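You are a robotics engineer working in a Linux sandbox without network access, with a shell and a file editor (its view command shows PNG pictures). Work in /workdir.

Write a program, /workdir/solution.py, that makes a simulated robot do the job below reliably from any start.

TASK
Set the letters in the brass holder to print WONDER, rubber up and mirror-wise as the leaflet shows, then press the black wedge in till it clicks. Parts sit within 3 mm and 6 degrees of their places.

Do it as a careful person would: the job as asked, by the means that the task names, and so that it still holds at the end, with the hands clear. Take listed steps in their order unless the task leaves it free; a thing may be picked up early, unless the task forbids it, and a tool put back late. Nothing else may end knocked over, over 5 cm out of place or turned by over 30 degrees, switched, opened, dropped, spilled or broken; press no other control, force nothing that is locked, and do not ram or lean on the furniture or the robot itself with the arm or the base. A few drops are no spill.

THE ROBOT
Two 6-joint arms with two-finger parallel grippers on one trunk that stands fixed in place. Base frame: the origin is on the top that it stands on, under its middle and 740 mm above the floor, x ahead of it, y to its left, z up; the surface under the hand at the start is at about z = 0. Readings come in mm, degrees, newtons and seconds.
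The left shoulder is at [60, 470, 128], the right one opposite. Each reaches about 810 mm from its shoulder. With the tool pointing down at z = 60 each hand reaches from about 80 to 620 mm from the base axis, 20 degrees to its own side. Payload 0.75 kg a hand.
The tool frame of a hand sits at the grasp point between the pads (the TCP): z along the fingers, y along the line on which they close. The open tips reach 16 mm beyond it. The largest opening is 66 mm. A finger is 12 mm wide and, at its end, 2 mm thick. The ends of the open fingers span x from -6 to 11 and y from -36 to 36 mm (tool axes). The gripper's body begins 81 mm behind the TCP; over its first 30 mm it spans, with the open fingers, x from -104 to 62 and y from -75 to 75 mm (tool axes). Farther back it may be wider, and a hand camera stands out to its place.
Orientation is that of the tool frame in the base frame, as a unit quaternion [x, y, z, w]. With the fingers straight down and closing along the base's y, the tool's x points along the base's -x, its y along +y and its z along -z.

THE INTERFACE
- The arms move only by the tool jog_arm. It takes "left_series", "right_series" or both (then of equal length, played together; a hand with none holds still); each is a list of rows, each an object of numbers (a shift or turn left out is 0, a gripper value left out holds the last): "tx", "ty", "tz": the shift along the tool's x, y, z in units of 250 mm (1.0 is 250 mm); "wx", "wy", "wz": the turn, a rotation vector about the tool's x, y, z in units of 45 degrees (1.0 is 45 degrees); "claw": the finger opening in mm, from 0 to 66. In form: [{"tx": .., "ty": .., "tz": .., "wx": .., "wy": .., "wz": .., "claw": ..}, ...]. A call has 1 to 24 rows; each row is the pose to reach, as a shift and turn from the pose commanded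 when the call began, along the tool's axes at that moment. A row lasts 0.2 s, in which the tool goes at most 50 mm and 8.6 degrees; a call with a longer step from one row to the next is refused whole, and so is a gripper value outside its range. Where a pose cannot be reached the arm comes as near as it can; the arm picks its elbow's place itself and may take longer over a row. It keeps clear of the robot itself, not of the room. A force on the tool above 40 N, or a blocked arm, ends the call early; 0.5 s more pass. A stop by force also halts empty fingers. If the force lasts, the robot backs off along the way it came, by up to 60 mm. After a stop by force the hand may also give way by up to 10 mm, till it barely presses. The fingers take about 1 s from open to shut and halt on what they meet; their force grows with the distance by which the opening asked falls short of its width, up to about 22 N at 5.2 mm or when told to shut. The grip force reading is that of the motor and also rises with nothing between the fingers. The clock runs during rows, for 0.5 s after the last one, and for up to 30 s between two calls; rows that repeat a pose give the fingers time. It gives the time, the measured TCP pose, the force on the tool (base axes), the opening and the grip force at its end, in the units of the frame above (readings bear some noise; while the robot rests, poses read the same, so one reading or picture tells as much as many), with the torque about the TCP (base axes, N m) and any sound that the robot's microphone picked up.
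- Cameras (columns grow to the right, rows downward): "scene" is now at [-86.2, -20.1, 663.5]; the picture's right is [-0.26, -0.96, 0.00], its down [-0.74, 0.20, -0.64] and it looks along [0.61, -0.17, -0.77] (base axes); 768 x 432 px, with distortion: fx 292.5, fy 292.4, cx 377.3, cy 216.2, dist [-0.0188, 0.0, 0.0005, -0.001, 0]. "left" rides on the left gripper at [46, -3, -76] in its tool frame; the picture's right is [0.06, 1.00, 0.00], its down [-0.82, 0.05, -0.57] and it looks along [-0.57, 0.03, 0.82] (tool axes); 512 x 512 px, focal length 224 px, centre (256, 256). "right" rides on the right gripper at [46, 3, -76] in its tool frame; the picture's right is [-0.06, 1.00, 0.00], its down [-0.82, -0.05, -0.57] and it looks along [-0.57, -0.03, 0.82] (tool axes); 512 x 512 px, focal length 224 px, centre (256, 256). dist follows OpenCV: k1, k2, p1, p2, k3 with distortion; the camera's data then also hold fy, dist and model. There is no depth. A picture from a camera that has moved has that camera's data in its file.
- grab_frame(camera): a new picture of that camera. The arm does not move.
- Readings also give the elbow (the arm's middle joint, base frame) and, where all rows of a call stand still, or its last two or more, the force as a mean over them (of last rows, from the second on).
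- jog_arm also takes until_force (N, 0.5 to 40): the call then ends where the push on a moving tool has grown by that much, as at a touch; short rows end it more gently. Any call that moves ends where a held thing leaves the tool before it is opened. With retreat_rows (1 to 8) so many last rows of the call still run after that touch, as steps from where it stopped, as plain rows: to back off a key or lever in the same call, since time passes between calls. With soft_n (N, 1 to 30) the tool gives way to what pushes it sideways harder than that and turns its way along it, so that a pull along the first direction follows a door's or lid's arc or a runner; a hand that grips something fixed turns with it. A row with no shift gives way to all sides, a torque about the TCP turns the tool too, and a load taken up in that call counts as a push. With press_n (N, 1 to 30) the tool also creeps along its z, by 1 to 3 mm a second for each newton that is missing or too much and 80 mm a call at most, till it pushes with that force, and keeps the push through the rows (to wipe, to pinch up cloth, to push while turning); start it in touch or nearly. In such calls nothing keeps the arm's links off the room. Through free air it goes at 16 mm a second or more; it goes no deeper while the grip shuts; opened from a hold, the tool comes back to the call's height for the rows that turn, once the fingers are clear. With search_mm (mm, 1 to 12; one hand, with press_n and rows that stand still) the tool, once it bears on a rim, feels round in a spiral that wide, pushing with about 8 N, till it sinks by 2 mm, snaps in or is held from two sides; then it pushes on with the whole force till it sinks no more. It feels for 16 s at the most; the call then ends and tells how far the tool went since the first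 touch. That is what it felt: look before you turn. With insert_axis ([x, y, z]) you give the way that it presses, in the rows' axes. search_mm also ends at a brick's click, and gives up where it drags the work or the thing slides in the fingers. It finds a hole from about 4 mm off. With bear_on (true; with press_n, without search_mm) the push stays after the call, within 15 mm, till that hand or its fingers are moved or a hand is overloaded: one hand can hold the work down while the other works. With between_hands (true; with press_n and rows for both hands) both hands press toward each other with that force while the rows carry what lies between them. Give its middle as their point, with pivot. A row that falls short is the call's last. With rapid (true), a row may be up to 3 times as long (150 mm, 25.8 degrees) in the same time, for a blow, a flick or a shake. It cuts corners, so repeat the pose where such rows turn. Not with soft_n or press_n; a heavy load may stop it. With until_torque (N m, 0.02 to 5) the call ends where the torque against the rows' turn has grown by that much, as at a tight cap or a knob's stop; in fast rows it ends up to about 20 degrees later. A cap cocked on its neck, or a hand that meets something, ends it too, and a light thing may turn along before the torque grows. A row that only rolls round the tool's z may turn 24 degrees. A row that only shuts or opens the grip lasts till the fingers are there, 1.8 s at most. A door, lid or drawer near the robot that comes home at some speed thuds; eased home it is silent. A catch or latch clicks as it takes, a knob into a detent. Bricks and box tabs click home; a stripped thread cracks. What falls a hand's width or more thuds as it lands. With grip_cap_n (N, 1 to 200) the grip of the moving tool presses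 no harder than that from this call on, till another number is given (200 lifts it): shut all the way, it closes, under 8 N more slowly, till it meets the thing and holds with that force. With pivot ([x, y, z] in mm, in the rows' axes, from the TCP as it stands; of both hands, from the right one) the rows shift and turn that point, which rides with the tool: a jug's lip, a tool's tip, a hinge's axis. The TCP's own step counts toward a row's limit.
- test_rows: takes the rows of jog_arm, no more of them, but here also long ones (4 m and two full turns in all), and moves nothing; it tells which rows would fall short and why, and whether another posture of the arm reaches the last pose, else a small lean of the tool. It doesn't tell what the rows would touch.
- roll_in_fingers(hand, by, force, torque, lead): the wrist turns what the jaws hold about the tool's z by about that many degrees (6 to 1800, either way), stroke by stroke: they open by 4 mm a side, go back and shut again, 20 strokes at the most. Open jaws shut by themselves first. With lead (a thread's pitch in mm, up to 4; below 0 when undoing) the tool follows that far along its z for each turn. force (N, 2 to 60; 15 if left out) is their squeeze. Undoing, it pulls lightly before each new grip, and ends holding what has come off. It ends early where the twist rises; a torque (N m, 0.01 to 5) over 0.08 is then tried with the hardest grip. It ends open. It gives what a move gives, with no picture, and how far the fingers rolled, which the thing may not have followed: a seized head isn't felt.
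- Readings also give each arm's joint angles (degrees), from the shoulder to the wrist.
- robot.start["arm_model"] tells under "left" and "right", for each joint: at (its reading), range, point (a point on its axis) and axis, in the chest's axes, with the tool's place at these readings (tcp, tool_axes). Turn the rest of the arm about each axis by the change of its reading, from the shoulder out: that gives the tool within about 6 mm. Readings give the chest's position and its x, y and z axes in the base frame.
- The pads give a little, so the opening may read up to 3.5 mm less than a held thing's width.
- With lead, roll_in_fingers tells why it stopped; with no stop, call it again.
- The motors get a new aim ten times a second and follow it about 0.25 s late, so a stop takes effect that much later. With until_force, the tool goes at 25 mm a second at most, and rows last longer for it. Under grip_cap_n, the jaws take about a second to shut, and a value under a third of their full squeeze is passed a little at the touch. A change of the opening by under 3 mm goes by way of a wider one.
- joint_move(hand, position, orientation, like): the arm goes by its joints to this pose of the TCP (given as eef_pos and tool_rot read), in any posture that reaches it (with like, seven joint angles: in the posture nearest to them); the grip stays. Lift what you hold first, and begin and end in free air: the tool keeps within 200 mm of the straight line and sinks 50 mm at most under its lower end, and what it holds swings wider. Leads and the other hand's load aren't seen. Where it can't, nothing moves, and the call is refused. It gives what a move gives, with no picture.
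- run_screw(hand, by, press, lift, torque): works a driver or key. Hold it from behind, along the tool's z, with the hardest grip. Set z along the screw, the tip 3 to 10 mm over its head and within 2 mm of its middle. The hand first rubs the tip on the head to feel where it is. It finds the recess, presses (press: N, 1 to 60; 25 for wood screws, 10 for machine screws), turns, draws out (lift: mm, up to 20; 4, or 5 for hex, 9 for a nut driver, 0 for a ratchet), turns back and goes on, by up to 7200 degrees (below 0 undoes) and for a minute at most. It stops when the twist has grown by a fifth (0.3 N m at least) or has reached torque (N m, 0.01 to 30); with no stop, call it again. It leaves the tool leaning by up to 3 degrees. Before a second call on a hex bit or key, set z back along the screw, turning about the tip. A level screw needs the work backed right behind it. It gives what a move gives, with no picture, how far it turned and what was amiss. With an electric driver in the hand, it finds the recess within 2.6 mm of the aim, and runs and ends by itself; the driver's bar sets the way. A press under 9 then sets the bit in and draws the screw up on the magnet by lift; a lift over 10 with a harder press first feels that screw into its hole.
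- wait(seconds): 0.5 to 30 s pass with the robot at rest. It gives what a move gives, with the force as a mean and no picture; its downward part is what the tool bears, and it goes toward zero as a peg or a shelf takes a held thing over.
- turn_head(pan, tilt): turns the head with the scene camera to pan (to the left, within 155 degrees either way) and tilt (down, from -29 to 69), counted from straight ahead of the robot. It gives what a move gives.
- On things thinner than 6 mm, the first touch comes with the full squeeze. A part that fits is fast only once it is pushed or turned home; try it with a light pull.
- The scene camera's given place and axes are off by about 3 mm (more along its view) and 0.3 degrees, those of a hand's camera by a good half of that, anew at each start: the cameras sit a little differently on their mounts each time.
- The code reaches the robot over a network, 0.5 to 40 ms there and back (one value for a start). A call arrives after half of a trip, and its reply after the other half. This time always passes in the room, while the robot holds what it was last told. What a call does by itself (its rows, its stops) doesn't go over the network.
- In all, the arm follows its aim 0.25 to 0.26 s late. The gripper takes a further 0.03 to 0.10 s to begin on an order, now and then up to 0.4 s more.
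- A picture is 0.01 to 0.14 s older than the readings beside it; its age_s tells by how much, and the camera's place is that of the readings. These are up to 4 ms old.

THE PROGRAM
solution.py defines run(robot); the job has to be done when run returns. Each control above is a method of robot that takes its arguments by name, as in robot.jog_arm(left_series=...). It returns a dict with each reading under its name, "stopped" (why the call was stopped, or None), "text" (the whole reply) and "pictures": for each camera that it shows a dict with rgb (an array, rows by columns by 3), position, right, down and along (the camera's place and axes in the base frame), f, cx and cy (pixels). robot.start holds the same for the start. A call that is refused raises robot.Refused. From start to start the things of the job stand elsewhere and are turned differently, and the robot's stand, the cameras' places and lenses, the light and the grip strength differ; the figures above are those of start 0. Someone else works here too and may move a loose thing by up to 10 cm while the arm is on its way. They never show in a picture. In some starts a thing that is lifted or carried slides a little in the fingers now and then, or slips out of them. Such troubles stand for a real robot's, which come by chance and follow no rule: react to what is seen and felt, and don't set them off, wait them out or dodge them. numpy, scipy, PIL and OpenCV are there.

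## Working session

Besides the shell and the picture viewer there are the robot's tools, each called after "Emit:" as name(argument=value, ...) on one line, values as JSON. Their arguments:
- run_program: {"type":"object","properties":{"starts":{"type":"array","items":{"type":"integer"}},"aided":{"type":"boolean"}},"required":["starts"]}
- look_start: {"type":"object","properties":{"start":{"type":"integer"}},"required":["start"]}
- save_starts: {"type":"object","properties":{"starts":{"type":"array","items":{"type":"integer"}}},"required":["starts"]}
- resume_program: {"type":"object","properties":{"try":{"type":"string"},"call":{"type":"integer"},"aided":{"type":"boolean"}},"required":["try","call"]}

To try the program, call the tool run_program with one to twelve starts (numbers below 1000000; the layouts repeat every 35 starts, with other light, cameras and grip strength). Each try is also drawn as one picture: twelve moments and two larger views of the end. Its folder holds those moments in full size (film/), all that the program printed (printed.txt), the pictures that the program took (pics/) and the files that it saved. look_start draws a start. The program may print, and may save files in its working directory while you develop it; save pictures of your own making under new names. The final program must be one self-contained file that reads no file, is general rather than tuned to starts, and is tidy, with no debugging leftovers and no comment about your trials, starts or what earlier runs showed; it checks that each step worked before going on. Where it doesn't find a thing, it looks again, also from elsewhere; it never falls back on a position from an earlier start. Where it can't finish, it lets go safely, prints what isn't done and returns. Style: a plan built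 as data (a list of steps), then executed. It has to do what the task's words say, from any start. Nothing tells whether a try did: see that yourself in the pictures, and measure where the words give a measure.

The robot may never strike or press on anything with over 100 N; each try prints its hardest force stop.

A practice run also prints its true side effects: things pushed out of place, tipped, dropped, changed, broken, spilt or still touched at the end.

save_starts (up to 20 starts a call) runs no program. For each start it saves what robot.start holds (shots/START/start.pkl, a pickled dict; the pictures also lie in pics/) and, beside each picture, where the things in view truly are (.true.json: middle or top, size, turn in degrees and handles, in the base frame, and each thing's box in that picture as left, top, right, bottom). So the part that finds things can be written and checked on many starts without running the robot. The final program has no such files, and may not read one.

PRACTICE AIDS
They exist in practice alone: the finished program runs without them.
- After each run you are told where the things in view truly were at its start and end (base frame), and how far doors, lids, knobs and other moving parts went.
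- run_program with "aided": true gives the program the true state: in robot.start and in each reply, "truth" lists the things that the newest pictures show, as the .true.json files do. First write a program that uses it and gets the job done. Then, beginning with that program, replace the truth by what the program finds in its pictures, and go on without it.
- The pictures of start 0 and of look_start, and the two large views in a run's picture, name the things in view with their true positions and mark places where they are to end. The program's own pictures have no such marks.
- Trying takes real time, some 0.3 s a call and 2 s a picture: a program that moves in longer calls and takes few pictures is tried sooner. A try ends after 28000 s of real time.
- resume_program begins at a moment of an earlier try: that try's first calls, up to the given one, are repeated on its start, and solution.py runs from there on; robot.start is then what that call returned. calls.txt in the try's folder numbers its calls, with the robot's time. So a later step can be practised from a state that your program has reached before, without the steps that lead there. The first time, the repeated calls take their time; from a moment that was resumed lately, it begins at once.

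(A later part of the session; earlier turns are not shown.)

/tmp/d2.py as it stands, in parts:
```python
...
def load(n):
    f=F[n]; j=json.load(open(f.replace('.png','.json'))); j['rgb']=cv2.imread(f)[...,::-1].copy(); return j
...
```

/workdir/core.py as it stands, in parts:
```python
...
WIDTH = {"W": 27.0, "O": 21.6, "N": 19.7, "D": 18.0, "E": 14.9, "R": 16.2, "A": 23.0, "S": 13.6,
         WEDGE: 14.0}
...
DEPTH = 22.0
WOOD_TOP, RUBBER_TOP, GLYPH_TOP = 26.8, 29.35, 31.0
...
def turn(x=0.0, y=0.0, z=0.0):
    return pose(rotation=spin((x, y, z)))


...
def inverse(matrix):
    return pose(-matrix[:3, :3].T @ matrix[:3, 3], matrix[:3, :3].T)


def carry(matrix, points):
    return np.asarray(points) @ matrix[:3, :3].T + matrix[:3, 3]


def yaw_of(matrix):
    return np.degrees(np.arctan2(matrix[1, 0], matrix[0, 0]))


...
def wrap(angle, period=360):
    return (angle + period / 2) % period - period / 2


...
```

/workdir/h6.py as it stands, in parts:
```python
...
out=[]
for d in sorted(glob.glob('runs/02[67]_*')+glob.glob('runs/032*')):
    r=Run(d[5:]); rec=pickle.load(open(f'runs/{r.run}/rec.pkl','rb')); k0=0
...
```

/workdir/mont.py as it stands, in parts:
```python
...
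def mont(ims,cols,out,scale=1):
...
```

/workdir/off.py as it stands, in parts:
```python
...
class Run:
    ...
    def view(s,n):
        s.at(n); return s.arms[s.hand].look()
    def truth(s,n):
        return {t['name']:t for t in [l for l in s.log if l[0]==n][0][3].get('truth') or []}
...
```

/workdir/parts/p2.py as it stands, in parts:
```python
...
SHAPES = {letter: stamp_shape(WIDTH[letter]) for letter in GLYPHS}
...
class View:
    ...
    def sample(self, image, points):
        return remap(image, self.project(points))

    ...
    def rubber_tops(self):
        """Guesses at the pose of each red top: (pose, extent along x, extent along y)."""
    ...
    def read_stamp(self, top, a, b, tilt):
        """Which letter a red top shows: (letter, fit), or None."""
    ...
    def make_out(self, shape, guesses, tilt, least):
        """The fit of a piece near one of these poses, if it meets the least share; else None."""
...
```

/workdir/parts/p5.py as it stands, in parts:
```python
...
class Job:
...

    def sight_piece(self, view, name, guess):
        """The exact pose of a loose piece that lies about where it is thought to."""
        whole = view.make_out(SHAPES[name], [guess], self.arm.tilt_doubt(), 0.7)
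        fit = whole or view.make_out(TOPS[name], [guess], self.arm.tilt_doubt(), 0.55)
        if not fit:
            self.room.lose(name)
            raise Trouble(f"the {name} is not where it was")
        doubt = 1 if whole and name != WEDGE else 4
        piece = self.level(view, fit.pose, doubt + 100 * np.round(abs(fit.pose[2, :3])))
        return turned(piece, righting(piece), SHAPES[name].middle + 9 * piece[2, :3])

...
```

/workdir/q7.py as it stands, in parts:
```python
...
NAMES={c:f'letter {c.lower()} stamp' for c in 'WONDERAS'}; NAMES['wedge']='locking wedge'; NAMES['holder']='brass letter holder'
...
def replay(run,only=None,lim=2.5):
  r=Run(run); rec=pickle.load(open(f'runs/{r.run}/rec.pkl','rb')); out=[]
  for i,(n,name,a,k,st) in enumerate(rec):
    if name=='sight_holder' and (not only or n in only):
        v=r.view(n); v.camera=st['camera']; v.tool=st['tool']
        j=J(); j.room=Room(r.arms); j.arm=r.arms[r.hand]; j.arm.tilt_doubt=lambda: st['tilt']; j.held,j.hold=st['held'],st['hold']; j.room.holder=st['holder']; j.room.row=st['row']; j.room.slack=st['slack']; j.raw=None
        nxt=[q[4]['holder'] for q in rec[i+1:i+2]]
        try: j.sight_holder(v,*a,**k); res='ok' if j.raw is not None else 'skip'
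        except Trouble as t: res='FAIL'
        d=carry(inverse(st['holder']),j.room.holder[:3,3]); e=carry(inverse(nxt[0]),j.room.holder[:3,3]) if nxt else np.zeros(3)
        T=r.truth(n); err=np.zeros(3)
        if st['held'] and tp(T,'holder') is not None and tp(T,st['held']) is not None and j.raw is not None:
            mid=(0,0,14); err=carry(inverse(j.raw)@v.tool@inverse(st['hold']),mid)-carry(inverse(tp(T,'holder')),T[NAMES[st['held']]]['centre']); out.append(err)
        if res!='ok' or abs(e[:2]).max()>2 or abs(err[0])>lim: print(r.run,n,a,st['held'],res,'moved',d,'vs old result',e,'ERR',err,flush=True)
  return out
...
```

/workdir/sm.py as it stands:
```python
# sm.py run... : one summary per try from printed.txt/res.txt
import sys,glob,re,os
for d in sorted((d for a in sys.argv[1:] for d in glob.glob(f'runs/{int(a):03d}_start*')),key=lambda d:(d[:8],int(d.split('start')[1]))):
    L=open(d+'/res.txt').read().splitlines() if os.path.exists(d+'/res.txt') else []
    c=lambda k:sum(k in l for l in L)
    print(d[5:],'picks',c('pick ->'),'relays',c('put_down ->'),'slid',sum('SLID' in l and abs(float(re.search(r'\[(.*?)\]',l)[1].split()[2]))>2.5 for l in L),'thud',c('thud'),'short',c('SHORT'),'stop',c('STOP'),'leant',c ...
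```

Emit:
run_program(starts=[79,48,105,106,107,108,109,110,111,112,113,114], aided=true)

```text
start 79: the program ran to its end; ended at 307 s after 364 calls; force stops 0; side effects: none; picture: runs/034_start79/film.png
truly, at the start (base frame, mm): brass letter holder middle [180.0, -325.0, 12.0], turned 47.0 degrees; letter r stamp middle [274.0, -261.0, 16.0], turned -104.0 degrees; letter e stamp middle [316.0, -311.0, 16.0], turned -169.0 degrees; letter d stamp middle [344.0, -91.0, 16.0], turned 21.0 degrees; letter n stamp middle [265.0, -177.0, 16.0], turned 107.0 degrees; letter o stamp middle [432.0, -224.0, 16.0], turned 146.0 degrees; letter w stamp middle [398.0, -100.0, 16.0], turned 53.0 degrees; locking wedge middle [299.0, -512.0, 14.0], turned 108.0 degrees; letter a stamp middle [268.0, -70.0, 16.0], turned -90.0 degrees; letter s stamp middle [338.0, -460.0, 16.0], turned -90.0 degrees; brass finial middle [413.0, 170.0, 15.0], turned -90.0 degrees; brass finial middle [413.0, 220.0, 15.0], turned -90.0 degrees; shrine roof middle [298.0, 270.0, 22.0], turned -90.0 degrees; shrine column middle [423.0, 285.0, 69.0], turned -90.0 degrees; leaflet middle [594.0, -238.0, 133.0], turned -94.0 degrees; column stand middle [423.0, 315.0, 10.0], turned -90.0 degrees
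truly, at the end (base frame, mm): brass letter holder middle [179.0, -326.0, 12.0], turned 47.0 degrees; letter r stamp middle [139.0, -368.0, 27.0], turned 47.0 degrees; letter e stamp middle [150.0, -357.0, 27.0], turned 47.0 degrees; letter d stamp middle [161.0, -345.0, 27.0], turned 47.0 degrees; letter n stamp middle [174.0, -331.0, 27.0], turned -133.0 degrees; letter o stamp middle [188.0, -316.0, 27.0], turned -133.0 degrees; letter w stamp middle [205.0, -299.0, 27.0], turned 47.0 degrees; locking wedge middle [220.0, -283.0, 25.0], turned 47.0 degrees; shrine column middle [423.0, 345.0, 69.0], turned -90.0 degrees; letter s stamp middle [338.0, -460.0, 16.0], turned -90.0 degrees; shrine plinth middle [318.0, 495.0, 10.0], turned -90.0 degrees; shrine column middle [423.0, 285.0, 69.0], turned -90.0 degrees; leaflet middle [627.0, 495.0, 133.0], turned -90.0 degrees; column stand middle [423.0, 315.0, 10.0], turned -90.0 degrees; shrine roof middle [298.0, 270.0, 22.0], turned -90.0 degrees; brass finial middle [413.0, 220.0, 15.0], turned -90.0 degrees
WONDER is set and the wedge has clicked.
calls 364 clock 306.5 cpu 11

start 48: the program ran to its end; ended at 351 s after 234 calls; force stops 0; side effects: none; picture: runs/034_start48/film.png
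truly, at the start (base frame, mm): brass letter holder middle [336.0, 12.0, 12.0], turned 79.0 degrees; letter r stamp middle [412.0, -32.0, 16.0], turned 178.0 degrees; letter e stamp middle [470.0, -127.0, 16.0], turned 92.0 degrees; letter d stamp middle [439.0, -233.0, 16.0], turned -145.0 degrees; letter n stamp middle [306.0, -136.0, 16.0], turned -100.0 degrees; letter o stamp middle [418.0, -297.0, 16.0], turned 26.0 degrees; letter w stamp middle [212.0, -207.0, 16.0], turned -47.0 degrees; locking wedge middle [216.0, 0.0, 14.0], turned -100.0 degrees; letter a stamp middle [268.0, -20.0, 16.0], turned -90.0 degrees; brass finial middle [413.0, 220.0, 15.0], turned -90.0 degrees; brass finial middle [413.0, 270.0, 15.0], turned -90.0 degrees; shrine column middle [423.0, 335.0, 69.0], turned -90.0 degrees; shrine roof middle [298.0, 320.0, 22.0], turned -90.0 degrees; letter s stamp middle [338.0, -410.0, 16.0], turned -90.0 degrees; shrine column middle [423.0, 395.0, 69.0], turned -90.0 degrees; column stand middle [423.0, 365.0, 10.0], turned -90.0 degrees
truly, at the end (base frame, mm): brass letter holder middle [334.0, 6.0, 12.0], turned 79.0 degrees; letter r stamp middle [322.0, -51.0, 27.0], turned 79.0 degrees; letter e stamp middle [325.0, -35.0, 27.0], turned 79.0 degrees; letter d stamp middle [329.0, -19.0, 27.0], turned 79.0 degrees; letter n stamp middle [332.0, -1.0, 27.0], turned -101.0 degrees; letter o stamp middle [336.0, 19.0, 27.0], turned 79.0 degrees; letter w stamp middle [341.0, 43.0, 27.0], turned 79.0 degrees; locking wedge middle [346.0, 65.0, 25.0], turned -101.0 degrees; shrine column middle [423.0, 395.0, 69.0], turned -90.0 degrees; shrine column middle [423.0, 335.0, 69.0], turned -90.0 degrees; letter s stamp middle [338.0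, -410.0, 16.0], turned -90.0 degrees; shrine plinth middle [318.0, 545.0, 10.0], turned -90.0 degrees; column stand middle [423.0, 365.0, 10.0], turned -90.0 degrees; leaflet middle [627.0, 545.0, 133.0], turned -90.0 degrees; shrine roof middle [298.0, 320.0, 22.0], turned -90.0 degrees; brass finial middle [413.0, 270.0, 15.0], turned -90.0 degrees
WONDER is set and the wedge has clicked.
calls 234 clock 351.4 cpu 9

start 105: the program ran to its end; ended at 629 s after 454 calls; force stops 0; side effects: none; picture: runs/034_start105/film.png
truly, at the start (base frame, mm): brass letter holder middle [235.0, -272.0, 12.0], turned 178.0 degrees; letter r stamp middle [136.0, -375.0, 16.0], turned -94.0 degrees; letter e stamp middle [486.0, -43.0, 16.0], turned -175.0 degrees; letter d stamp middle [317.0, -208.0, 16.0], turned 33.0 degrees; letter n stamp middle [350.0, -257.0, 16.0], turned 27.0 degrees; letter o stamp middle [288.0, -494.0, 16.0], turned -105.0 degrees; letter w stamp middle [234.0, -133.0, 16.0], turned 35.0 degrees; locking wedge middle [280.0, -387.0, 14.0], turned -150.0 degrees; letter a stamp middle [268.0, -20.0, 16.0], turned -90.0 degrees; letter s stamp middle [338.0, -410.0, 16.0], turned -90.0 degrees; brass finial middle [413.0, 220.0, 15.0], turned -90.0 degrees; plum paint tub middle [678.0, -495.0, 23.0], turned -105.0 degrees; leaflet middle [631.0, -218.0, 133.0], turned -89.0 degrees; brass finial middle [413.0, 270.0, 15.0], turned -90.0 degrees; shrine roof middle [298.0, 320.0, 22.0], turned -90.0 degrees; shrine column middle [423.0, 335.0, 69.0], turned -90.0 degrees
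truly, at the end (base frame, mm): brass letter holder middle [235.0, -272.0, 12.0], turned 178.0 degrees; letter r stamp middle [294.0, -273.0, 27.0], turned 178.0 degrees; letter e stamp middle [278.0, -273.0, 27.0], turned 178.0 degrees; letter d stamp middle [261.0, -272.0, 27.0], turned 178.0 degrees; letter n stamp middle [243.0, -272.0, 27.0], turned 178.0 degrees; letter o stamp middle [222.0, -272.0, 27.0], turned -2.0 degrees; letter w stamp middle [198.0, -270.0, 27.0], turned 178.0 degrees; locking wedge middle [176.0, -270.0, 25.0], turned 178.0 degrees; shrine column middle [423.0, 395.0, 69.0], turned -90.0 degrees; shrine column middle [423.0, 335.0, 69.0], turned -90.0 degrees; letter s stamp middle [338.0, -410.0, 16.0], turned -90.0 degrees; shrine plinth middle [318.0, 545.0, 10.0], turned -90.0 degrees; column stand middle [423.0, 365.0, 10.0], turned -90.0 degrees; leaflet middle [627.0, 545.0, 133.0], turned -90.0 degrees; shrine roof middle [298.0, 320.0, 22.0], turned -90.0 degrees; brass finial middle [413.0, 270.0, 15.0], turned -90.0 degrees
Trying to set the R: the R has left the fingers.
Trying to set the R: the R is nowhere to be seen.
Trying to set the R: stopped in row 16 (left hand): the held thing left the tool; the commanded pose is now the measured one.
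WONDER is set and the wedge has clicked.
calls 454 clock 628.8 cpu 26

start 106: the program ran to its end; ended at 356 s after 238 calls; force stops 0; side effects: none; picture: runs/034_start106/film.png
truly, at the start (base frame, mm): brass letter holder middle [299.0, -206.0, 12.0], turned -153.0 degrees; letter r stamp middle [399.0, -77.0, 16.0], turned -17.0 degrees; letter e stamp middle [356.0, 132.0, 16.0], turned 19.0 degrees; letter d stamp middle [165.0, -225.0, 16.0], turned -144.0 degrees; letter n stamp middle [244.0, -401.0, 16.0], turned -80.0 degrees; letter o stamp middle [291.0, -360.0, 16.0], turned -122.0 degrees; letter w stamp middle [242.0, -122.0, 16.0], turned 170.0 degrees; locking wedge middle [319.0, 14.0, 14.0], turned 15.0 degrees; shrine column middle [423.0, 395.0, 69.0], turned -90.0 degrees; shrine column middle [423.0, 335.0, 69.0], turned -90.0 degrees; shrine plinth middle [318.0, 545.0, 10.0], turned -90.0 degrees; column stand middle [423.0, 365.0, 10.0], turned -90.0 degrees; leaflet middle [627.0, 545.0, 133.0], turned -90.0 degrees; shrine roof middle [298.0, 320.0, 22.0], turned -90.0 degrees; brass finial middle [413.0, 270.0, 15.0], turned -90.0 degrees; brass finial middle [413.0, 220.0, 15.0], turned -90.0 degrees
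truly, at the end (base frame, mm): brass letter holder middle [299.0, -206.0, 12.0], turned -153.0 degrees; letter r stamp middle [351.0, -179.0, 27.0], turned -153.0 degrees; letter e stamp middle [337.0, -186.0, 27.0], turned -153.0 degrees; letter d stamp middle [323.0, -193.0, 27.0], turned -153.0 degrees; letter n stamp middle [306.0, -202.0, 27.0], turned 27.0 degrees; letter o stamp middle [288.0, -211.0, 27.0], turned 27.0 degrees; letter w stamp middle [266.0, -222.0, 27.0], turned -153.0 degrees; locking wedge middle [246.0, -233.0, 25.0], turned 27.0 degrees; shrine column middle [423.0, 395.0, 69.0], turned -90.0 degrees; shrine column middle [423.0, 335.0, 69.0], turned -90.0 degrees; letter s stamp middle [338.0, -410.0, 16.0], turned -90.0 degrees; shrine plinth middle [318.0, 545.0, 10.0], turned -90.0 degrees; column stand middle [423.0, 365.0, 10.0], turned -90.0 degrees; leaflet middle [627.0, 545.0, 133.0], turned -90.0 degrees; shrine roof middle [298.0, 320.0, 22.0], turned -90.0 degrees; brass finial middle [413.0, 270.0, 15.0], turned -90.0 degrees
WONDER is set and the wedge has clicked.
calls 238 clock 355.9 cpu 9

start 107: the program ran to its end; ended at 299 s after 206 calls; force stops 0; side effects: none; picture: runs/034_start107/film.png
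truly, at the start (base frame, mm): brass letter holder middle [298.0, -189.0, 12.0], turned -82.0 degrees; letter r stamp middle [424.0, -357.0, 16.0], turned 88.0 degrees; letter e stamp middle [448.0, -74.0, 16.0], turned -31.0 degrees; letter d stamp middle [396.0, -93.0, 16.0], turned -177.0 degrees; letter n stamp middle [265.0, -359.0, 16.0], turned -176.0 degrees; letter o stamp middle [345.0, -60.0, 16.0], turned -23.0 degrees; letter w stamp middle [93.0, -111.0, 16.0], turned 70.0 degrees; locking wedge middle [181.0, -51.0, 14.0], turned -1.0 degrees; shrine column middle [423.0, 395.0, 69.0], turned -90.0 degrees; shrine column middle [423.0, 335.0, 69.0], turned -90.0 degrees; letter s stamp middle [338.0, -410.0, 16.0], turned -90.0 degrees; shrine plinth middle [318.0, 545.0, 10.0], turned -90.0 degrees; column stand middle [423.0, 365.0, 10.0], turned -90.0 degrees; leaflet middle [627.0, 545.0, 133.0], turned -90.0 degrees; shrine roof middle [298.0, 320.0, 22.0], turned -90.0 degrees; brass finial middle [413.0, 270.0, 15.0], turned -90.0 degrees
truly, at the end (base frame, mm): brass letter holder middle [302.0, -180.0, 12.0], turned -83.0 degrees; letter r stamp middle [294.0, -122.0, 27.0], turned -83.0 degrees; letter e stamp middle [296.0, -137.0, 27.0], turned -83.0 degrees; letter d stamp middle [298.0, -154.0, 27.0], turned -83.0 degrees; letter n stamp middle [301.0, -172.0, 27.0], turned 97.0 degrees; letter o stamp middle [304.0, -193.0, 27.0], turned 97.0 degrees; letter w stamp middle [306.0, -217.0, 27.0], turned -83.0 degrees; locking wedge middle [309.0, -239.0, 25.0], turned -83.0 degrees; letter s stamp middle [338.0, -410.0, 16.0], turned -90.0 degrees; shrine column middle [423.0, 395.0, 69.0], turned -90.0 degrees; shrine column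 middle [423.0, 335.0, 69.0], turned -90.0 degrees; shrine plinth middle [318.0, 545.0, 10.0], turned -90.0 degrees; column stand middle [423.0, 365.0, 10.0], turned -90.0 degrees; leaflet middle [627.0, 545.0, 133.0], turned -90.0 degrees; shrine roof middle [298.0, 320.0, 22.0], turned -90.0 degrees; brass finial middle [413.0, 270.0, 15.0], turned -90.0 degrees
WONDER is set and the wedge has clicked.
calls 206 clock 298.6 cpu 9

start 108: the program ran to its end; ended at 297 s after 210 calls; force stops 0; side effects: none; picture: runs/034_start108/film.png
truly, at the start (base frame, mm): brass letter holder middle [265.0, -253.0, 12.0], turned -111.0 degrees; letter r stamp middle [373.0, -453.0, 16.0], turned 107.0 degrees; letter e stamp middle [408.0, -151.0, 16.0], turned -3.0 degrees; letter d stamp middle [385.0, -69.0, 16.0], turned 124.0 degrees; letter n stamp middle [463.0, -214.0, 16.0], turned -39.0 degrees; letter o stamp middle [301.0, -129.0, 16.0], turned -125.0 degrees; letter w stamp middle [431.0, -65.0, 16.0], turned 173.0 degrees; locking wedge middle [363.0, -238.0, 14.0], turned 48.0 degrees; shrine column middle [423.0, 395.0, 69.0], turned -90.0 degrees; shrine column middle [423.0, 335.0, 69.0], turned -90.0 degrees; letter s stamp middle [338.0, -410.0, 16.0], turned -90.0 degrees; shrine plinth middle [318.0, 545.0, 10.0], turned -90.0 degrees; column stand middle [423.0, 365.0, 10.0], turned -90.0 degrees; leaflet middle [627.0, 545.0, 133.0], turned -90.0 degrees; shrine roof middle [298.0, 320.0, 22.0], turned -90.0 degrees; brass finial middle [413.0, 270.0, 15.0], turned -90.0 degrees
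truly, at the end (base frame, mm): brass letter holder middle [265.0, -253.0, 12.0], turned -111.0 degrees; letter r stamp middle [286.0, -198.0, 27.0], turned -111.0 degrees; letter e stamp middle [280.0, -213.0, 27.0], turned -111.0 degrees; letter d stamp middle [274.0, -228.0, 27.0], turned -111.0 degrees; letter n stamp middle [268.0, -246.0, 27.0], turned 69.0 degrees; letter o stamp middle [260.0, -265.0, 27.0], turned 69.0 degrees; letter w stamp middle [252.0, -288.0, 27.0], turned -111.0 degrees; locking wedge middle [244.0, -309.0, 25.0], turned -110.0 degrees; shrine column middle [423.0, 395.0, 69.0], turned -90.0 degrees; letter s stamp middle [338.0, -410.0, 16.0], turned -90.0 degrees; shrine column middle [423.0, 335.0, 69.0], turned -90.0 degrees; shrine plinth middle [318.0, 545.0, 10.0], turned -90.0 degrees; column stand middle [423.0, 365.0, 10.0], turned -90.0 degrees; leaflet middle [627.0, 545.0, 133.0], turned -90.0 degrees; shrine roof middle [298.0, 320.0, 22.0], turned -90.0 degrees; brass finial middle [413.0, 270.0, 15.0], turned -90.0 degrees
WONDER is set and the wedge has clicked.
calls 210 clock 297.3 cpu 9

start 109: the program ran to its end; ended at 343 s after 243 calls; force stops 0; side effects: none; picture: runs/034_start109/film.png
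truly, at the start (base frame, mm): brass letter holder middle [253.0, -241.0, 12.0], turned 169.0 degrees; letter r stamp middle [452.0, -135.0, 16.0], turned -163.0 degrees; letter e stamp middle [444.0, -234.0, 16.0], turned -78.0 degrees; letter d stamp middle [407.0, -78.0, 16.0], turned 22.0 degrees; letter n stamp middle [318.0, -334.0, 16.0], turned 27.0 degrees; letter o stamp middle [343.0, -109.0, 16.0], turned 58.0 degrees; letter w stamp middle [323.0, 42.0, 16.0], turned -32.0 degrees; locking wedge middle [430.0, -308.0, 14.0], turned -169.0 degrees; shrine column middle [423.0, 395.0, 69.0], turned -90.0 degrees; shrine column middle [423.0, 335.0, 69.0], turned -90.0 degrees; shrine plinth middle [318.0, 545.0, 10.0], turned -90.0 degrees; column stand middle [423.0, 365.0, 10.0], turned -90.0 degrees; leaflet middle [626.0, 545.0, 133.0], turned -90.0 degrees; shrine roof middle [298.0, 320.0, 22.0], turned -90.0 degrees; brass finial middle [413.0, 270.0, 15.0], turned -90.0 degrees; letter s stamp middle [338.0, -410.0, 16.0], turned -90.0 degrees
truly, at the end (base frame, mm): brass letter holder middle [257.0, -240.0, 12.0], turned 169.0 degrees; letter r stamp middle [314.0, -251.0, 27.0], turned 169.0 degrees; letter e stamp middle [299.0, -248.0, 27.0], turned 169.0 degrees; letter d stamp middle [282.0, -245.0, 27.0], turned 169.0 degrees; letter n stamp middle [264.0, -241.0, 27.0], turned 169.0 degrees; letter o stamp middle [244.0, -238.0, 27.0], turned 169.0 degrees; letter w stamp middle [220.0, -233.0, 27.0], turned 168.0 degrees; locking wedge middle [198.0, -228.0, 25.0], turned 169.0 degrees; shrine column middle [423.0, 395.0, 69.0], turned -90.0 degrees; shrine column middle [423.0, 335.0, 69.0], turned -90.0 degrees; shrine plinth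 middle [318.0, 545.0, 10.0], turned -90.0 degrees; column stand middle [423.0, 365.0, 10.0], turned -90.0 degrees; letter s stamp middle [338.0, -410.0, 16.0], turned -90.0 degrees; leaflet middle [626.0, 545.0, 133.0], turned -90.0 degrees; shrine roof middle [298.0, 320.0, 22.0], turned -90.0 degrees; brass finial middle [413.0, 270.0, 15.0], turned -90.0 degrees
Trying to press the wedge in till it clicks: the wedge does not go down into the channel.
WONDER is set and the wedge has clicked.
calls 243 clock 342.9 cpu 11

start 110: the program ran to its end; ended at 566 s after 441 calls; force stops 0; side effects: none; picture: runs/034_start110/film.png
truly, at the start (base frame, mm): brass letter holder middle [223.0, 115.0, 12.0], turned -83.0 degrees; letter r stamp middle [434.0, -168.0, 16.0], turned -56.0 degrees; letter e stamp middle [298.0, -27.0, 16.0], turned 71.0 degrees; letter d stamp middle [337.0, -178.0, 16.0], turned -19.0 degrees; letter n stamp middle [197.0, -427.0, 16.0], turned 129.0 degrees; letter o stamp middle [137.0, -186.0, 16.0], turned 55.0 degrees; letter w stamp middle [424.0, -9.0, 16.0], turned -138.0 degrees; locking wedge middle [306.0, -83.0, 14.0], turned -116.0 degrees; letter a stamp middle [218.0, -20.0, 16.0], turned -90.0 degrees; brass finial middle [363.0, 220.0, 15.0], turned -90.0 degrees; brass finial middle [363.0, 270.0, 15.0], turned -90.0 degrees; shrine column middle [373.0, 335.0, 69.0], turned -90.0 degrees; leaflet middle [573.0, -193.0, 133.0], turned -92.0 degrees; moss paint tub middle [628.0, 105.0, 23.0], turned -90.0 degrees; letter s stamp middle [288.0, -410.0, 16.0], turned -90.0 degrees; shrine roof middle [248.0, 320.0, 22.0], turned -90.0 degrees
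truly, at the end (base frame, mm): brass letter holder middle [223.0, 116.0, 12.0], turned -83.0 degrees; letter r stamp middle [216.0, 174.0, 27.0], turned -83.0 degrees; letter e stamp middle [217.0, 158.0, 27.0], turned -83.0 degrees; letter d stamp middle [220.0, 142.0, 27.0], turned -83.0 degrees; letter n stamp middle [222.0, 123.0, 27.0], turned -83.0 degrees; letter o stamp middle [224.0, 103.0, 27.0], turned -83.0 degrees; letter w stamp middle [227.0, 79.0, 27.0], turned -83.0 degrees; locking wedge middle [230.0, 57.0, 25.0], turned -83.0 degrees; shrine column middle [373.0, 395.0, 69.0], turned -90.0 degrees; shrine column middle [373.0, 335.0, 69.0], turned -90.0 degrees; leaflet middle [576.0, 545.0, 133.0], turned -90.0 degrees; column stand middle [373.0, 365.0, 10.0], turned -90.0 degrees; letter s stamp middle [288.0, -410.0, 16.0], turned -90.0 degrees; shrine plinth middle [268.0, 545.0, 10.0], turned -90.0 degrees; brass finial middle [363.0, 270.0, 15.0], turned -90.0 degrees; shrine roof middle [248.0, 320.0, 22.0], turned -90.0 degrees
Trying to set the W: the W does not go down into the channel.
Trying to press the wedge in till it clicks: the wedge does not go down into the channel.
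Trying to press the wedge in till it clicks: the wedge does not go down into the channel.
WONDER is set and the wedge has clicked.
calls 441 clock 565.5 cpu 17

start 111: the program ran to its end; ended at 341 s after 308 calls; force stops 0; side effects: none; picture: runs/034_start111/film.png
truly, at the start (base frame, mm): brass letter holder middle [197.0, -231.0, 12.0], turned -4.0 degrees; letter r stamp middle [189.0, -409.0, 16.0], turned 79.0 degrees; letter e stamp middle [399.0, -200.0, 16.0], turned 141.0 degrees; letter d stamp middle [290.0, -136.0, 16.0], turned -93.0 degrees; letter n stamp middle [305.0, -219.0, 16.0], turned 131.0 degrees; letter o stamp middle [414.0, -158.0, 16.0], turned -70.0 degrees; letter w stamp middle [351.0, -115.0, 16.0], turned 156.0 degrees; locking wedge middle [352.0, -217.0, 14.0], turned 78.0 degrees; shrine column middle [423.0, 395.0, 69.0], turned -90.0 degrees; shrine column middle [423.0, 335.0, 69.0], turned -90.0 degrees; letter s stamp middle [338.0, -410.0, 16.0], turned -90.0 degrees; shrine plinth middle [318.0, 545.0, 10.0], turned -90.0 degrees; column stand middle [423.0, 365.0, 10.0], turned -90.0 degrees; leaflet middle [627.0, 545.0, 133.0], turned -90.0 degrees; shrine roof middle [298.0, 320.0, 22.0], turned -90.0 degrees; brass finial middle [413.0, 270.0, 15.0], turned -90.0 degrees
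truly, at the end (base frame, mm): brass letter holder middle [197.0, -231.0, 12.0], turned -4.0 degrees; letter r stamp middle [138.0, -227.0, 27.0], turned -4.0 degrees; letter e stamp middle [154.0, -228.0, 27.0], turned -4.0 degrees; letter d stamp middle [170.0, -230.0, 27.0], turned -4.0 degrees; letter n stamp middle [189.0, -231.0, 27.0], turned -4.0 degrees; letter o stamp middle [210.0, -233.0, 27.0], turned 176.0 degrees; letter w stamp middle [234.0, -235.0, 27.0], turned -5.0 degrees; locking wedge middle [256.0, -236.0, 25.0], turned -4.0 degrees; letter s stamp middle [338.0, -410.0, 16.0], turned -90.0 degrees; shrine column middle [423.0, 395.0, 69.0], turned -90.0 degrees; shrine column middle [423.0, 335.0, 69.0], turned -90.0 degrees; shrine plinth middle [318.0, 545.0, 10.0], turned -90.0 degrees; column stand middle [423.0, 365.0, 10.0], turned -90.0 degrees; leaflet middle [627.0, 545.0, 133.0], turned -90.0 degrees; shrine roof middle [298.0, 320.0, 22.0], turned -90.0 degrees; brass finial middle [413.0, 270.0, 15.0], turned -90.0 degrees
WONDER is set and the wedge has clicked.
calls 308 clock 341.1 cpu 12

start 112: the program ran to its end; ended at 780 s after 511 calls; force stops 0; side effects: none; picture: runs/034_start112/film.png
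truly, at the start (base frame, mm): brass letter holder middle [278.0, 67.0, 12.0], turned -1.0 degrees; letter r stamp middle [280.0, -288.0, 16.0], turned 171.0 degrees; letter e stamp middle [24.0, -203.0, 16.0], turned 109.0 degrees; letter d stamp middle [307.0, -140.0, 16.0], turned -80.0 degrees; letter n stamp middle [262.0, -10.0, 16.0], turned -118.0 degrees; letter o stamp middle [257.0, -139.0, 16.0], turned 133.0 degrees; letter w stamp middle [181.0, -74.0, 16.0], turned 51.0 degrees; locking wedge middle [348.0, -133.0, 14.0], turned -179.0 degrees; leaflet middle [505.0, -176.0, 133.0], turned -98.0 degrees; brass finial middle [313.0, 220.0, 15.0], turned -90.0 degrees; letter a stamp middle [168.0, -20.0, 16.0], turned -90.0 degrees; brass finial middle [313.0, 270.0, 15.0], turned -90.0 degrees; letter s stamp middle [238.0, -410.0, 16.0], turned -90.0 degrees; shrine column middle [323.0, 335.0, 69.0], turned -90.0 degrees; shrine roof middle [198.0, 320.0, 22.0], turned -90.0 degrees; shrine column middle [323.0, 395.0, 69.0], turned -90.0 degrees
truly, at the end (base frame, mm): brass letter holder middle [276.0, 70.0, 12.0], turned 0.0 degrees; letter r stamp middle [218.0, 69.0, 27.0], turned 0.0 degrees; letter e stamp middle [233.0, 69.0, 27.0], turned 0.0 degrees; letter d stamp middle [250.0, 69.0, 27.0], turned 0.0 degrees; letter n stamp middle [269.0, 70.0, 27.0], turned -180.0 degrees; letter o stamp middle [289.0, 70.0, 27.0], turned 0.0 degrees; letter w stamp middle [313.0, 70.0, 27.0], turned 0.0 degrees; locking wedge middle [336.0, 70.0, 25.0], turned -179.0 degrees; shrine column middle [323.0, 395.0, 69.0], turned -90.0 degrees; leaflet middle [527.0, 545.0, 133.0], turned -90.0 degrees; shrine column middle [323.0, 335.0, 69.0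], turned -90.0 degrees; column stand middle [323.0, 365.0, 10.0], turned -90.0 degrees; letter s stamp middle [238.0, -410.0, 16.0], turned -90.0 degrees; plum paint tub middle [578.0, -495.0, 23.0], turned -105.0 degrees; shrine plinth middle [218.0, 545.0, 10.0], turned -90.0 degrees; brass finial middle [313.0, 270.0, 15.0], turned -90.0 degrees
Trying to set the R: the R is not where it was.
Trying to set the E: stopped in row 9 (right hand): the held thing left the tool; the commanded pose is now the measured one.
Trying to set the E: stopped in row 8 (right hand): the held thing left the tool; the commanded pose is now the measured one.
Trying to press the wedge in till it clicks: the wedge does not go down into the channel.
WONDER is set and the wedge has clicked.
calls 511 clock 779.5 cpu 47

start 113: the program ran to its end; ended at 355 s after 229 calls; force stops 0; side effects: none; picture: runs/034_start113/film.png
truly, at the start (base frame, mm): brass letter holder middle [128.0, -22.0, 12.0], turned 67.0 degrees; letter r stamp middle [277.0, -191.0, 16.0], turned 106.0 degrees; letter e stamp middle [429.0, -356.0, 16.0], turned 146.0 degrees; letter d stamp middle [472.0, -131.0, 16.0], turned -135.0 degrees; letter n stamp middle [251.0, -268.0, 16.0], turned -120.0 degrees; letter o stamp middle [413.0, -249.0, 16.0], turned -110.0 degrees; letter w stamp middle [488.0, -286.0, 16.0], turned 16.0 degrees; locking wedge middle [452.0, 29.0, 14.0], turned 165.0 degrees; shrine column middle [423.0, 345.0, 69.0], turned -90.0 degrees; letter s stamp middle [338.0, -460.0, 16.0], turned -90.0 degrees; shrine plinth middle [318.0, 495.0, 10.0], turned -90.0 degrees; shrine column middle [423.0, 285.0, 69.0], turned -90.0 degrees; leaflet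 middle [627.0, 495.0, 133.0], turned -90.0 degrees; column stand middle [423.0, 315.0, 10.0], turned -90.0 degrees; shrine roof middle [298.0, 270.0, 22.0], turned -90.0 degrees; brass finial middle [413.0, 220.0, 15.0], turned -90.0 degrees
truly, at the end (base frame, mm): brass letter holder middle [127.0, -27.0, 12.0], turned 67.0 degrees; letter r stamp middle [104.0, -80.0, 27.0], turned 67.0 degrees; letter e stamp middle [110.0, -66.0, 27.0], turned 67.0 degrees; letter d stamp middle [117.0, -51.0, 27.0], turned 67.0 degrees; letter n stamp middle [124.0, -33.0, 27.0], turned -113.0 degrees; letter o stamp middle [132.0, -15.0, 27.0], turned 68.0 degrees; letter w stamp middle [142.0, 8.0, 27.0], turned 68.0 degrees; locking wedge middle [150.0, 28.0, 25.0], turned 68.0 degrees; shrine column middle [423.0, 345.0, 69.0], turned -90.0 degrees; letter s stamp middle [338.0, -460.0, 16.0], turned -90.0 degrees; shrine plinth middle [318.0, 495.0, 10.0], turned -90.0 degrees; shrine column middle [423.0, 285.0, 69.0], turned -90.0 degrees; leaflet middle [627.0, 495.0, 133.0], turned -90.0 degrees; column stand middle [423.0, 315.0, 10.0], turned -90.0 degrees; shrine roof middle [298.0, 270.0, 22.0], turned -90.0 degrees; brass finial middle [413.0, 220.0, 15.0], turned -90.0 degrees
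Trying to set the O: the O does not go down into the channel.
WONDER is set and the wedge has clicked.
calls 229 clock 354.6 cpu 10

start 114: the program ran to its end; ended at 303 s after 366 calls; force stops 0; side effects: none; picture: runs/034_start114/film.png
truly, at the start (base frame, mm): brass letter holder middle [180.0, -325.0, 12.0], turned 47.0 degrees; letter r stamp middle [274.0, -261.0, 16.0], turned -104.0 degrees; letter e stamp middle [316.0, -312.0, 16.0], turned -169.0 degrees; letter d stamp middle [344.0, -91.0, 16.0], turned 21.0 degrees; letter n stamp middle [265.0, -178.0, 16.0], turned 107.0 degrees; letter o stamp middle [432.0, -224.0, 16.0], turned 145.0 degrees; letter w stamp middle [398.0, -100.0, 16.0], turned 53.0 degrees; locking wedge middle [299.0, -512.0, 14.0], turned 108.0 degrees; shrine column middle [423.0, 345.0, 69.0], turned -90.0 degrees; letter s stamp middle [338.0, -460.0, 16.0], turned -90.0 degrees; shrine plinth middle [318.0, 495.0, 10.0], turned -90.0 degrees; shrine column middle [423.0, 285.0, 69.0], turned -90.0 degrees; leaflet middle [627.0, 495.0, 133.0], turned -90.0 degrees; column stand middle [423.0, 315.0, 10.0], turned -90.0 degrees; shrine roof middle [298.0, 270.0, 22.0], turned -90.0 degrees; brass finial middle [413.0, 220.0, 15.0], turned -90.0 degrees
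truly, at the end (base frame, mm): brass letter holder middle [180.0, -326.0, 12.0], turned 47.0 degrees; letter r stamp middle [140.0, -368.0, 27.0], turned 47.0 degrees; letter e stamp middle [151.0, -357.0, 27.0], turned 47.0 degrees; letter d stamp middle [161.0, -344.0, 27.0], turned 46.0 degrees; letter n stamp middle [174.0, -331.0, 27.0], turned -134.0 degrees; letter o stamp middle [188.0, -316.0, 27.0], turned -134.0 degrees; letter w stamp middle [205.0, -299.0, 27.0], turned 46.0 degrees; locking wedge middle [221.0, -282.0, 25.0], turned 47.0 degrees; shrine column middle [423.0, 345.0, 69.0], turned -90.0 degrees; letter s stamp middle [338.0, -460.0, 16.0], turned -90.0 degrees; shrine plinth middle [318.0, 495.0, 10.0], turned -90.0 degrees; shrine column middle [423.0, 285.0, 69.0], turned -90.0 degrees; leaflet middle [627.0, 495.0, 133.0], turned -90.0 degrees; column stand middle [423.0, 315.0, 10.0], turned -90.0 degrees; shrine roof middle [298.0, 270.0, 22.0], turned -90.0 degrees; brass finial middle [413.0, 220.0, 15.0], turned -90.0 degrees
WONDER is set and the wedge has clicked.
calls 366 clock 302.6 cpu 9
```

```bash
cd /workdir; python3 sm.py 34
```

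```text
034_start48 picks 7 relays 0 slid 0 thud 0 short 0 stop 0 leant 0 maxF 10 left 1 calls 233
034_start79 picks 7 relays 0 slid 1 thud 0 short 0 stop 0 leant 0 maxF 12 left 0 calls 363
034_start105 picks 11 relays 2 slid 0 thud 0 short 0 stop 1 leant 0 maxF 12 left 1 calls 453
034_start106 picks 8 relays 1 slid 0 thud 0 short 0 stop 0 leant 0 maxF 16 left 1 calls 236
034_start107 picks 7 relays 0 slid 0 thud 0 short 0 stop 0 leant 0 maxF 10 left 0 calls 205
034_start108 picks 7 relays 0 slid 0 thud 0 short 0 stop 0 leant 0 maxF 12 left 0 calls 209
034_start109 picks 8 relays 1 slid 0 thud 0 short 0 stop 0 leant 0 maxF 11 left 0 calls 242
034_start110 picks 12 relays 5 slid 1 thud 0 short 0 stop 0 leant 0 maxF 12 left 4 calls 439
034_start111 picks 8 relays 1 slid 0 thud 0 short 0 stop 0 leant 0 maxF 15 left 0 calls 307
034_start112 picks 16 relays 6 slid 0 thud 1 short 0 stop 2 leant 0 maxF 19 left 7 calls 510
034_start113 picks 7 relays 0 slid 0 thud 0 short 0 stop 0 leant 0 maxF 9 left 1 calls 227
034_start114 picks 7 relays 0 slid 0 thud 0 short 0 stop 0 leant 0 maxF 11 left 0 calls 365
```

View /workdir/runs/034_start106/film.png

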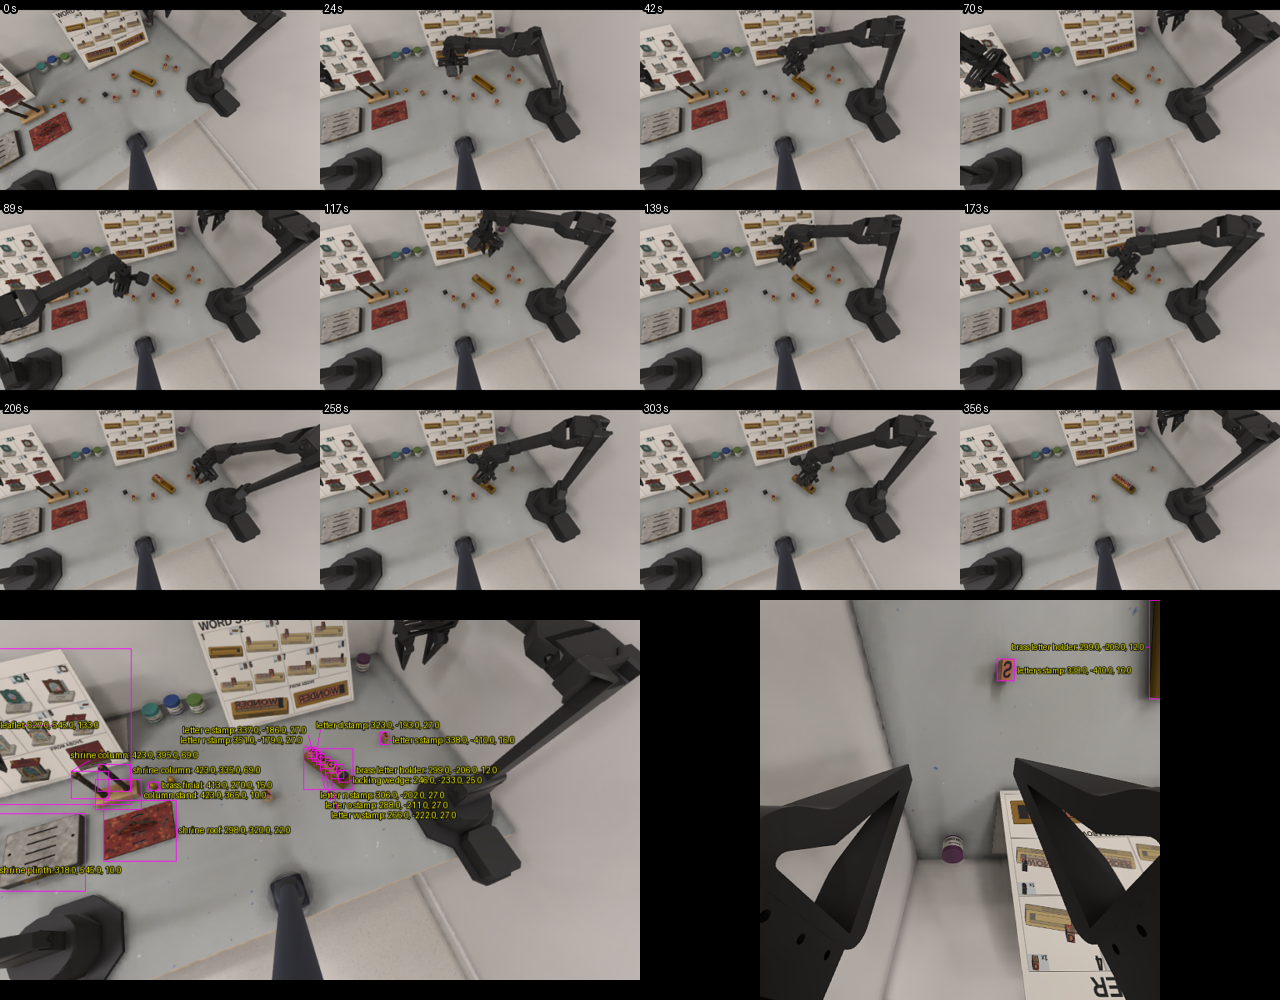

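```bash
cd /workdir && cat > h7.py <<'E'
from q7 import *
import collections
S=collections.defaultdict(list)
ticks=(np.arange(96)-47.5)/4
for d in sorted(glob.glob('runs/02[67]_*')+glob.glob('runs/034*')):
    r=Run(d[5:]); rec=pickle.load(open(f'runs/{r.run}/rec.pkl','rb'))
    for n,name,a,k,st in rec:
        if name=='sight_piece' and a[0] in ('N','O'):
            L=a[0]; T=r.truth(n).get(NAMES[L])
            if not T or T['tilt']>3: continue
            v=r.view(n); v.camera=st['camera']
            fit=v.make_out(SHAPES[L],[a[1]],st['tilt'],0.8)
            if not fit: continue
            P=fit.pose; dy=wrap(yaw_of(P)-T['yaw'])
            if 10<abs(dy)<170: continue
            if abs(dy)>90: P=P@turn(z=180)
            eye=carry(inverse(P),v.camera[:3,3])
            pts=np.stack(np.broadcast_arrays(ticks,-ticks[:,None],GLYPH_TOP-0.3),-1)
            S[L,'top'].append((v.sample(v.rgb,carry(P,pts)),eye,r.run,n))
            for ax in (0,1):
                half=(WIDTH[L],DEPTH)[ax]/2; s=np.sign(eye[ax])
                if (abs(eye[ax])-half)/np.linalg.norm(eye)>0.15:
                    p=np.zeros((96,96,3)); p[...,ax]=s*half; p[...,1-ax]=ticks*s*(1 if ax==0 else -1); p[...,2]=14-ticks[:,None]*1.3
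                    S[L,'xy'[ax]+'+-'[int(s<0)]].append((v.sample(v.rgb,carry(P,p)),eye,r.run,n))
pickle.dump(dict(S),open('my/h7.pkl','wb'))
ims=[]
for L in 'NO':
    for f in ('top','rot','x+','x-','y+','y-'):
        a=S.get((L,'top' if f=='rot' else f),[]); im=np.mean([x[0] for x in a],0) if a else np.zeros((96,96,3))
        if f=='rot': im=128+3*(im-im[::-1,::-1])
        im=cv2.resize(np.uint8(np.clip(im[...,::-1],0,255)),None,fx=2.7,fy=2.7); cv2.putText(im,f'{L} {f} {len(a)}',(5,20),0,0.6,(0,255,0),2); ims.append(im)
mont(ims,6,'my/m1.png',1)
E
python3 h7.py
```

```text
(no output)
```

View /workdir/my/m1.png

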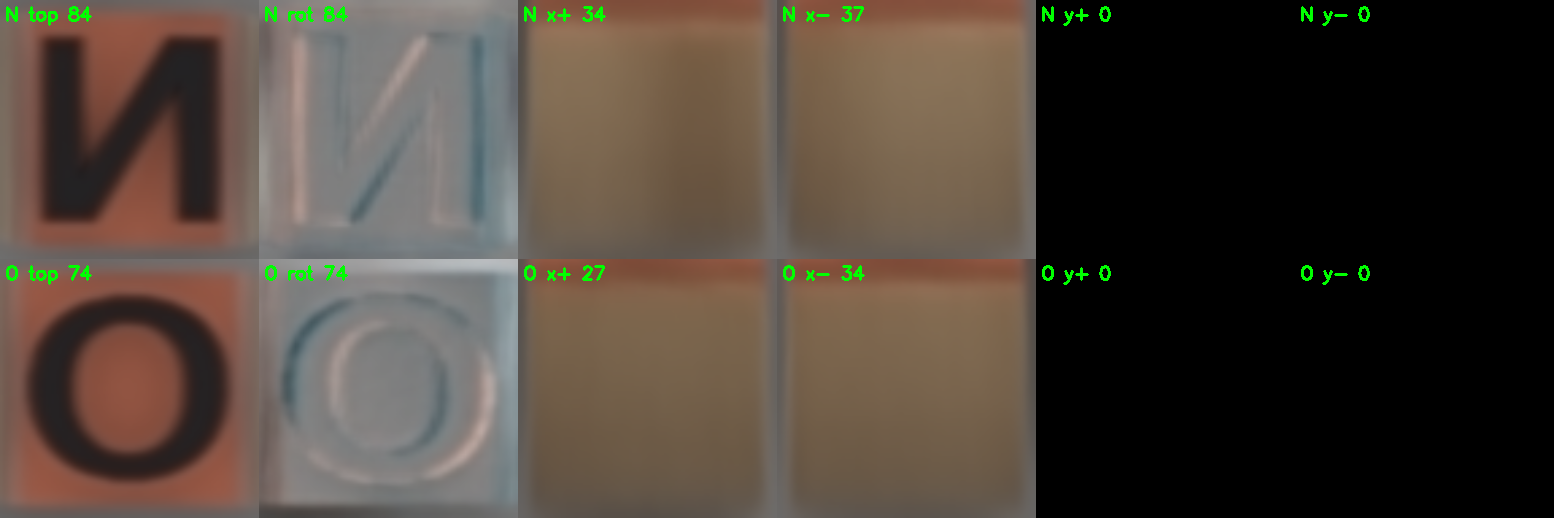

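```bash
cd /workdir && cat > h8.py <<'E'
from q7 import *
import collections
S=collections.defaultdict(list)
ticks=(np.arange(96)-47.5)/4
for d in sorted(glob.glob('runs/034*'))+sorted(glob.glob('runs/027*')):
    r=Run(d[5:])
    for n in [int(l.split()[0]) for l in r.lines if 'study ->' in l][:14]:
        if n not in r.F: continue
        v=r.view(n); TT=r.truth(n)
        for top,a,b in v.rubber_tops():
            L=[L for L in 'NOR' if NAMES[L] in TT and TT[NAMES[L]]['centre'][2]<18 and TT[NAMES[L]]['tilt']<3 and np.hypot(*(top[:2,3]-TT[NAMES[L]]['centre'][:2]))<20]
            if not L: continue
            x=v.read_stamp(top,a,b,2)
            if not x or x[0]!=L[0]: continue
            L,P=x[0],x[1].pose; dy=wrap(yaw_of(P)-TT[NAMES[L]]['yaw'])
            if 10<abs(dy)<170: continue
            if abs(dy)>90: P=P@turn(z=180)
            eye=carry(inverse(P),v.camera[:3,3]); s=np.sign(eye[1])
            if (abs(eye[1])-11)/np.linalg.norm(eye)>0.3:
                p=np.zeros((96,96,3)); p[...,1]=s*11; p[...,0]=-ticks*s; p[...,2]=14-ticks[:,None]*1.3
                S[L,'y'+'+-'[int(s<0)]].append(v.sample(v.rgb,carry(P,p)))
ims=[]
for L in 'NOR':
    for f in ('y+','y-'):
        a=S.get((L,f),[]); im=np.mean(a,0) if a else np.zeros((96,96,3))
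        im=cv2.resize(np.uint8(np.clip(1.5*im[...,::-1],0,255)),None,fx=2.7,fy=2.7); cv2.putText(im,f'{L} {f} {len(a)}',(5,20),0,0.6,(0,255,0),2); ims.append(im)
mont(ims,6,'my/m1.png',1)
E
python3 h8.py
```

```text
(no output)
```

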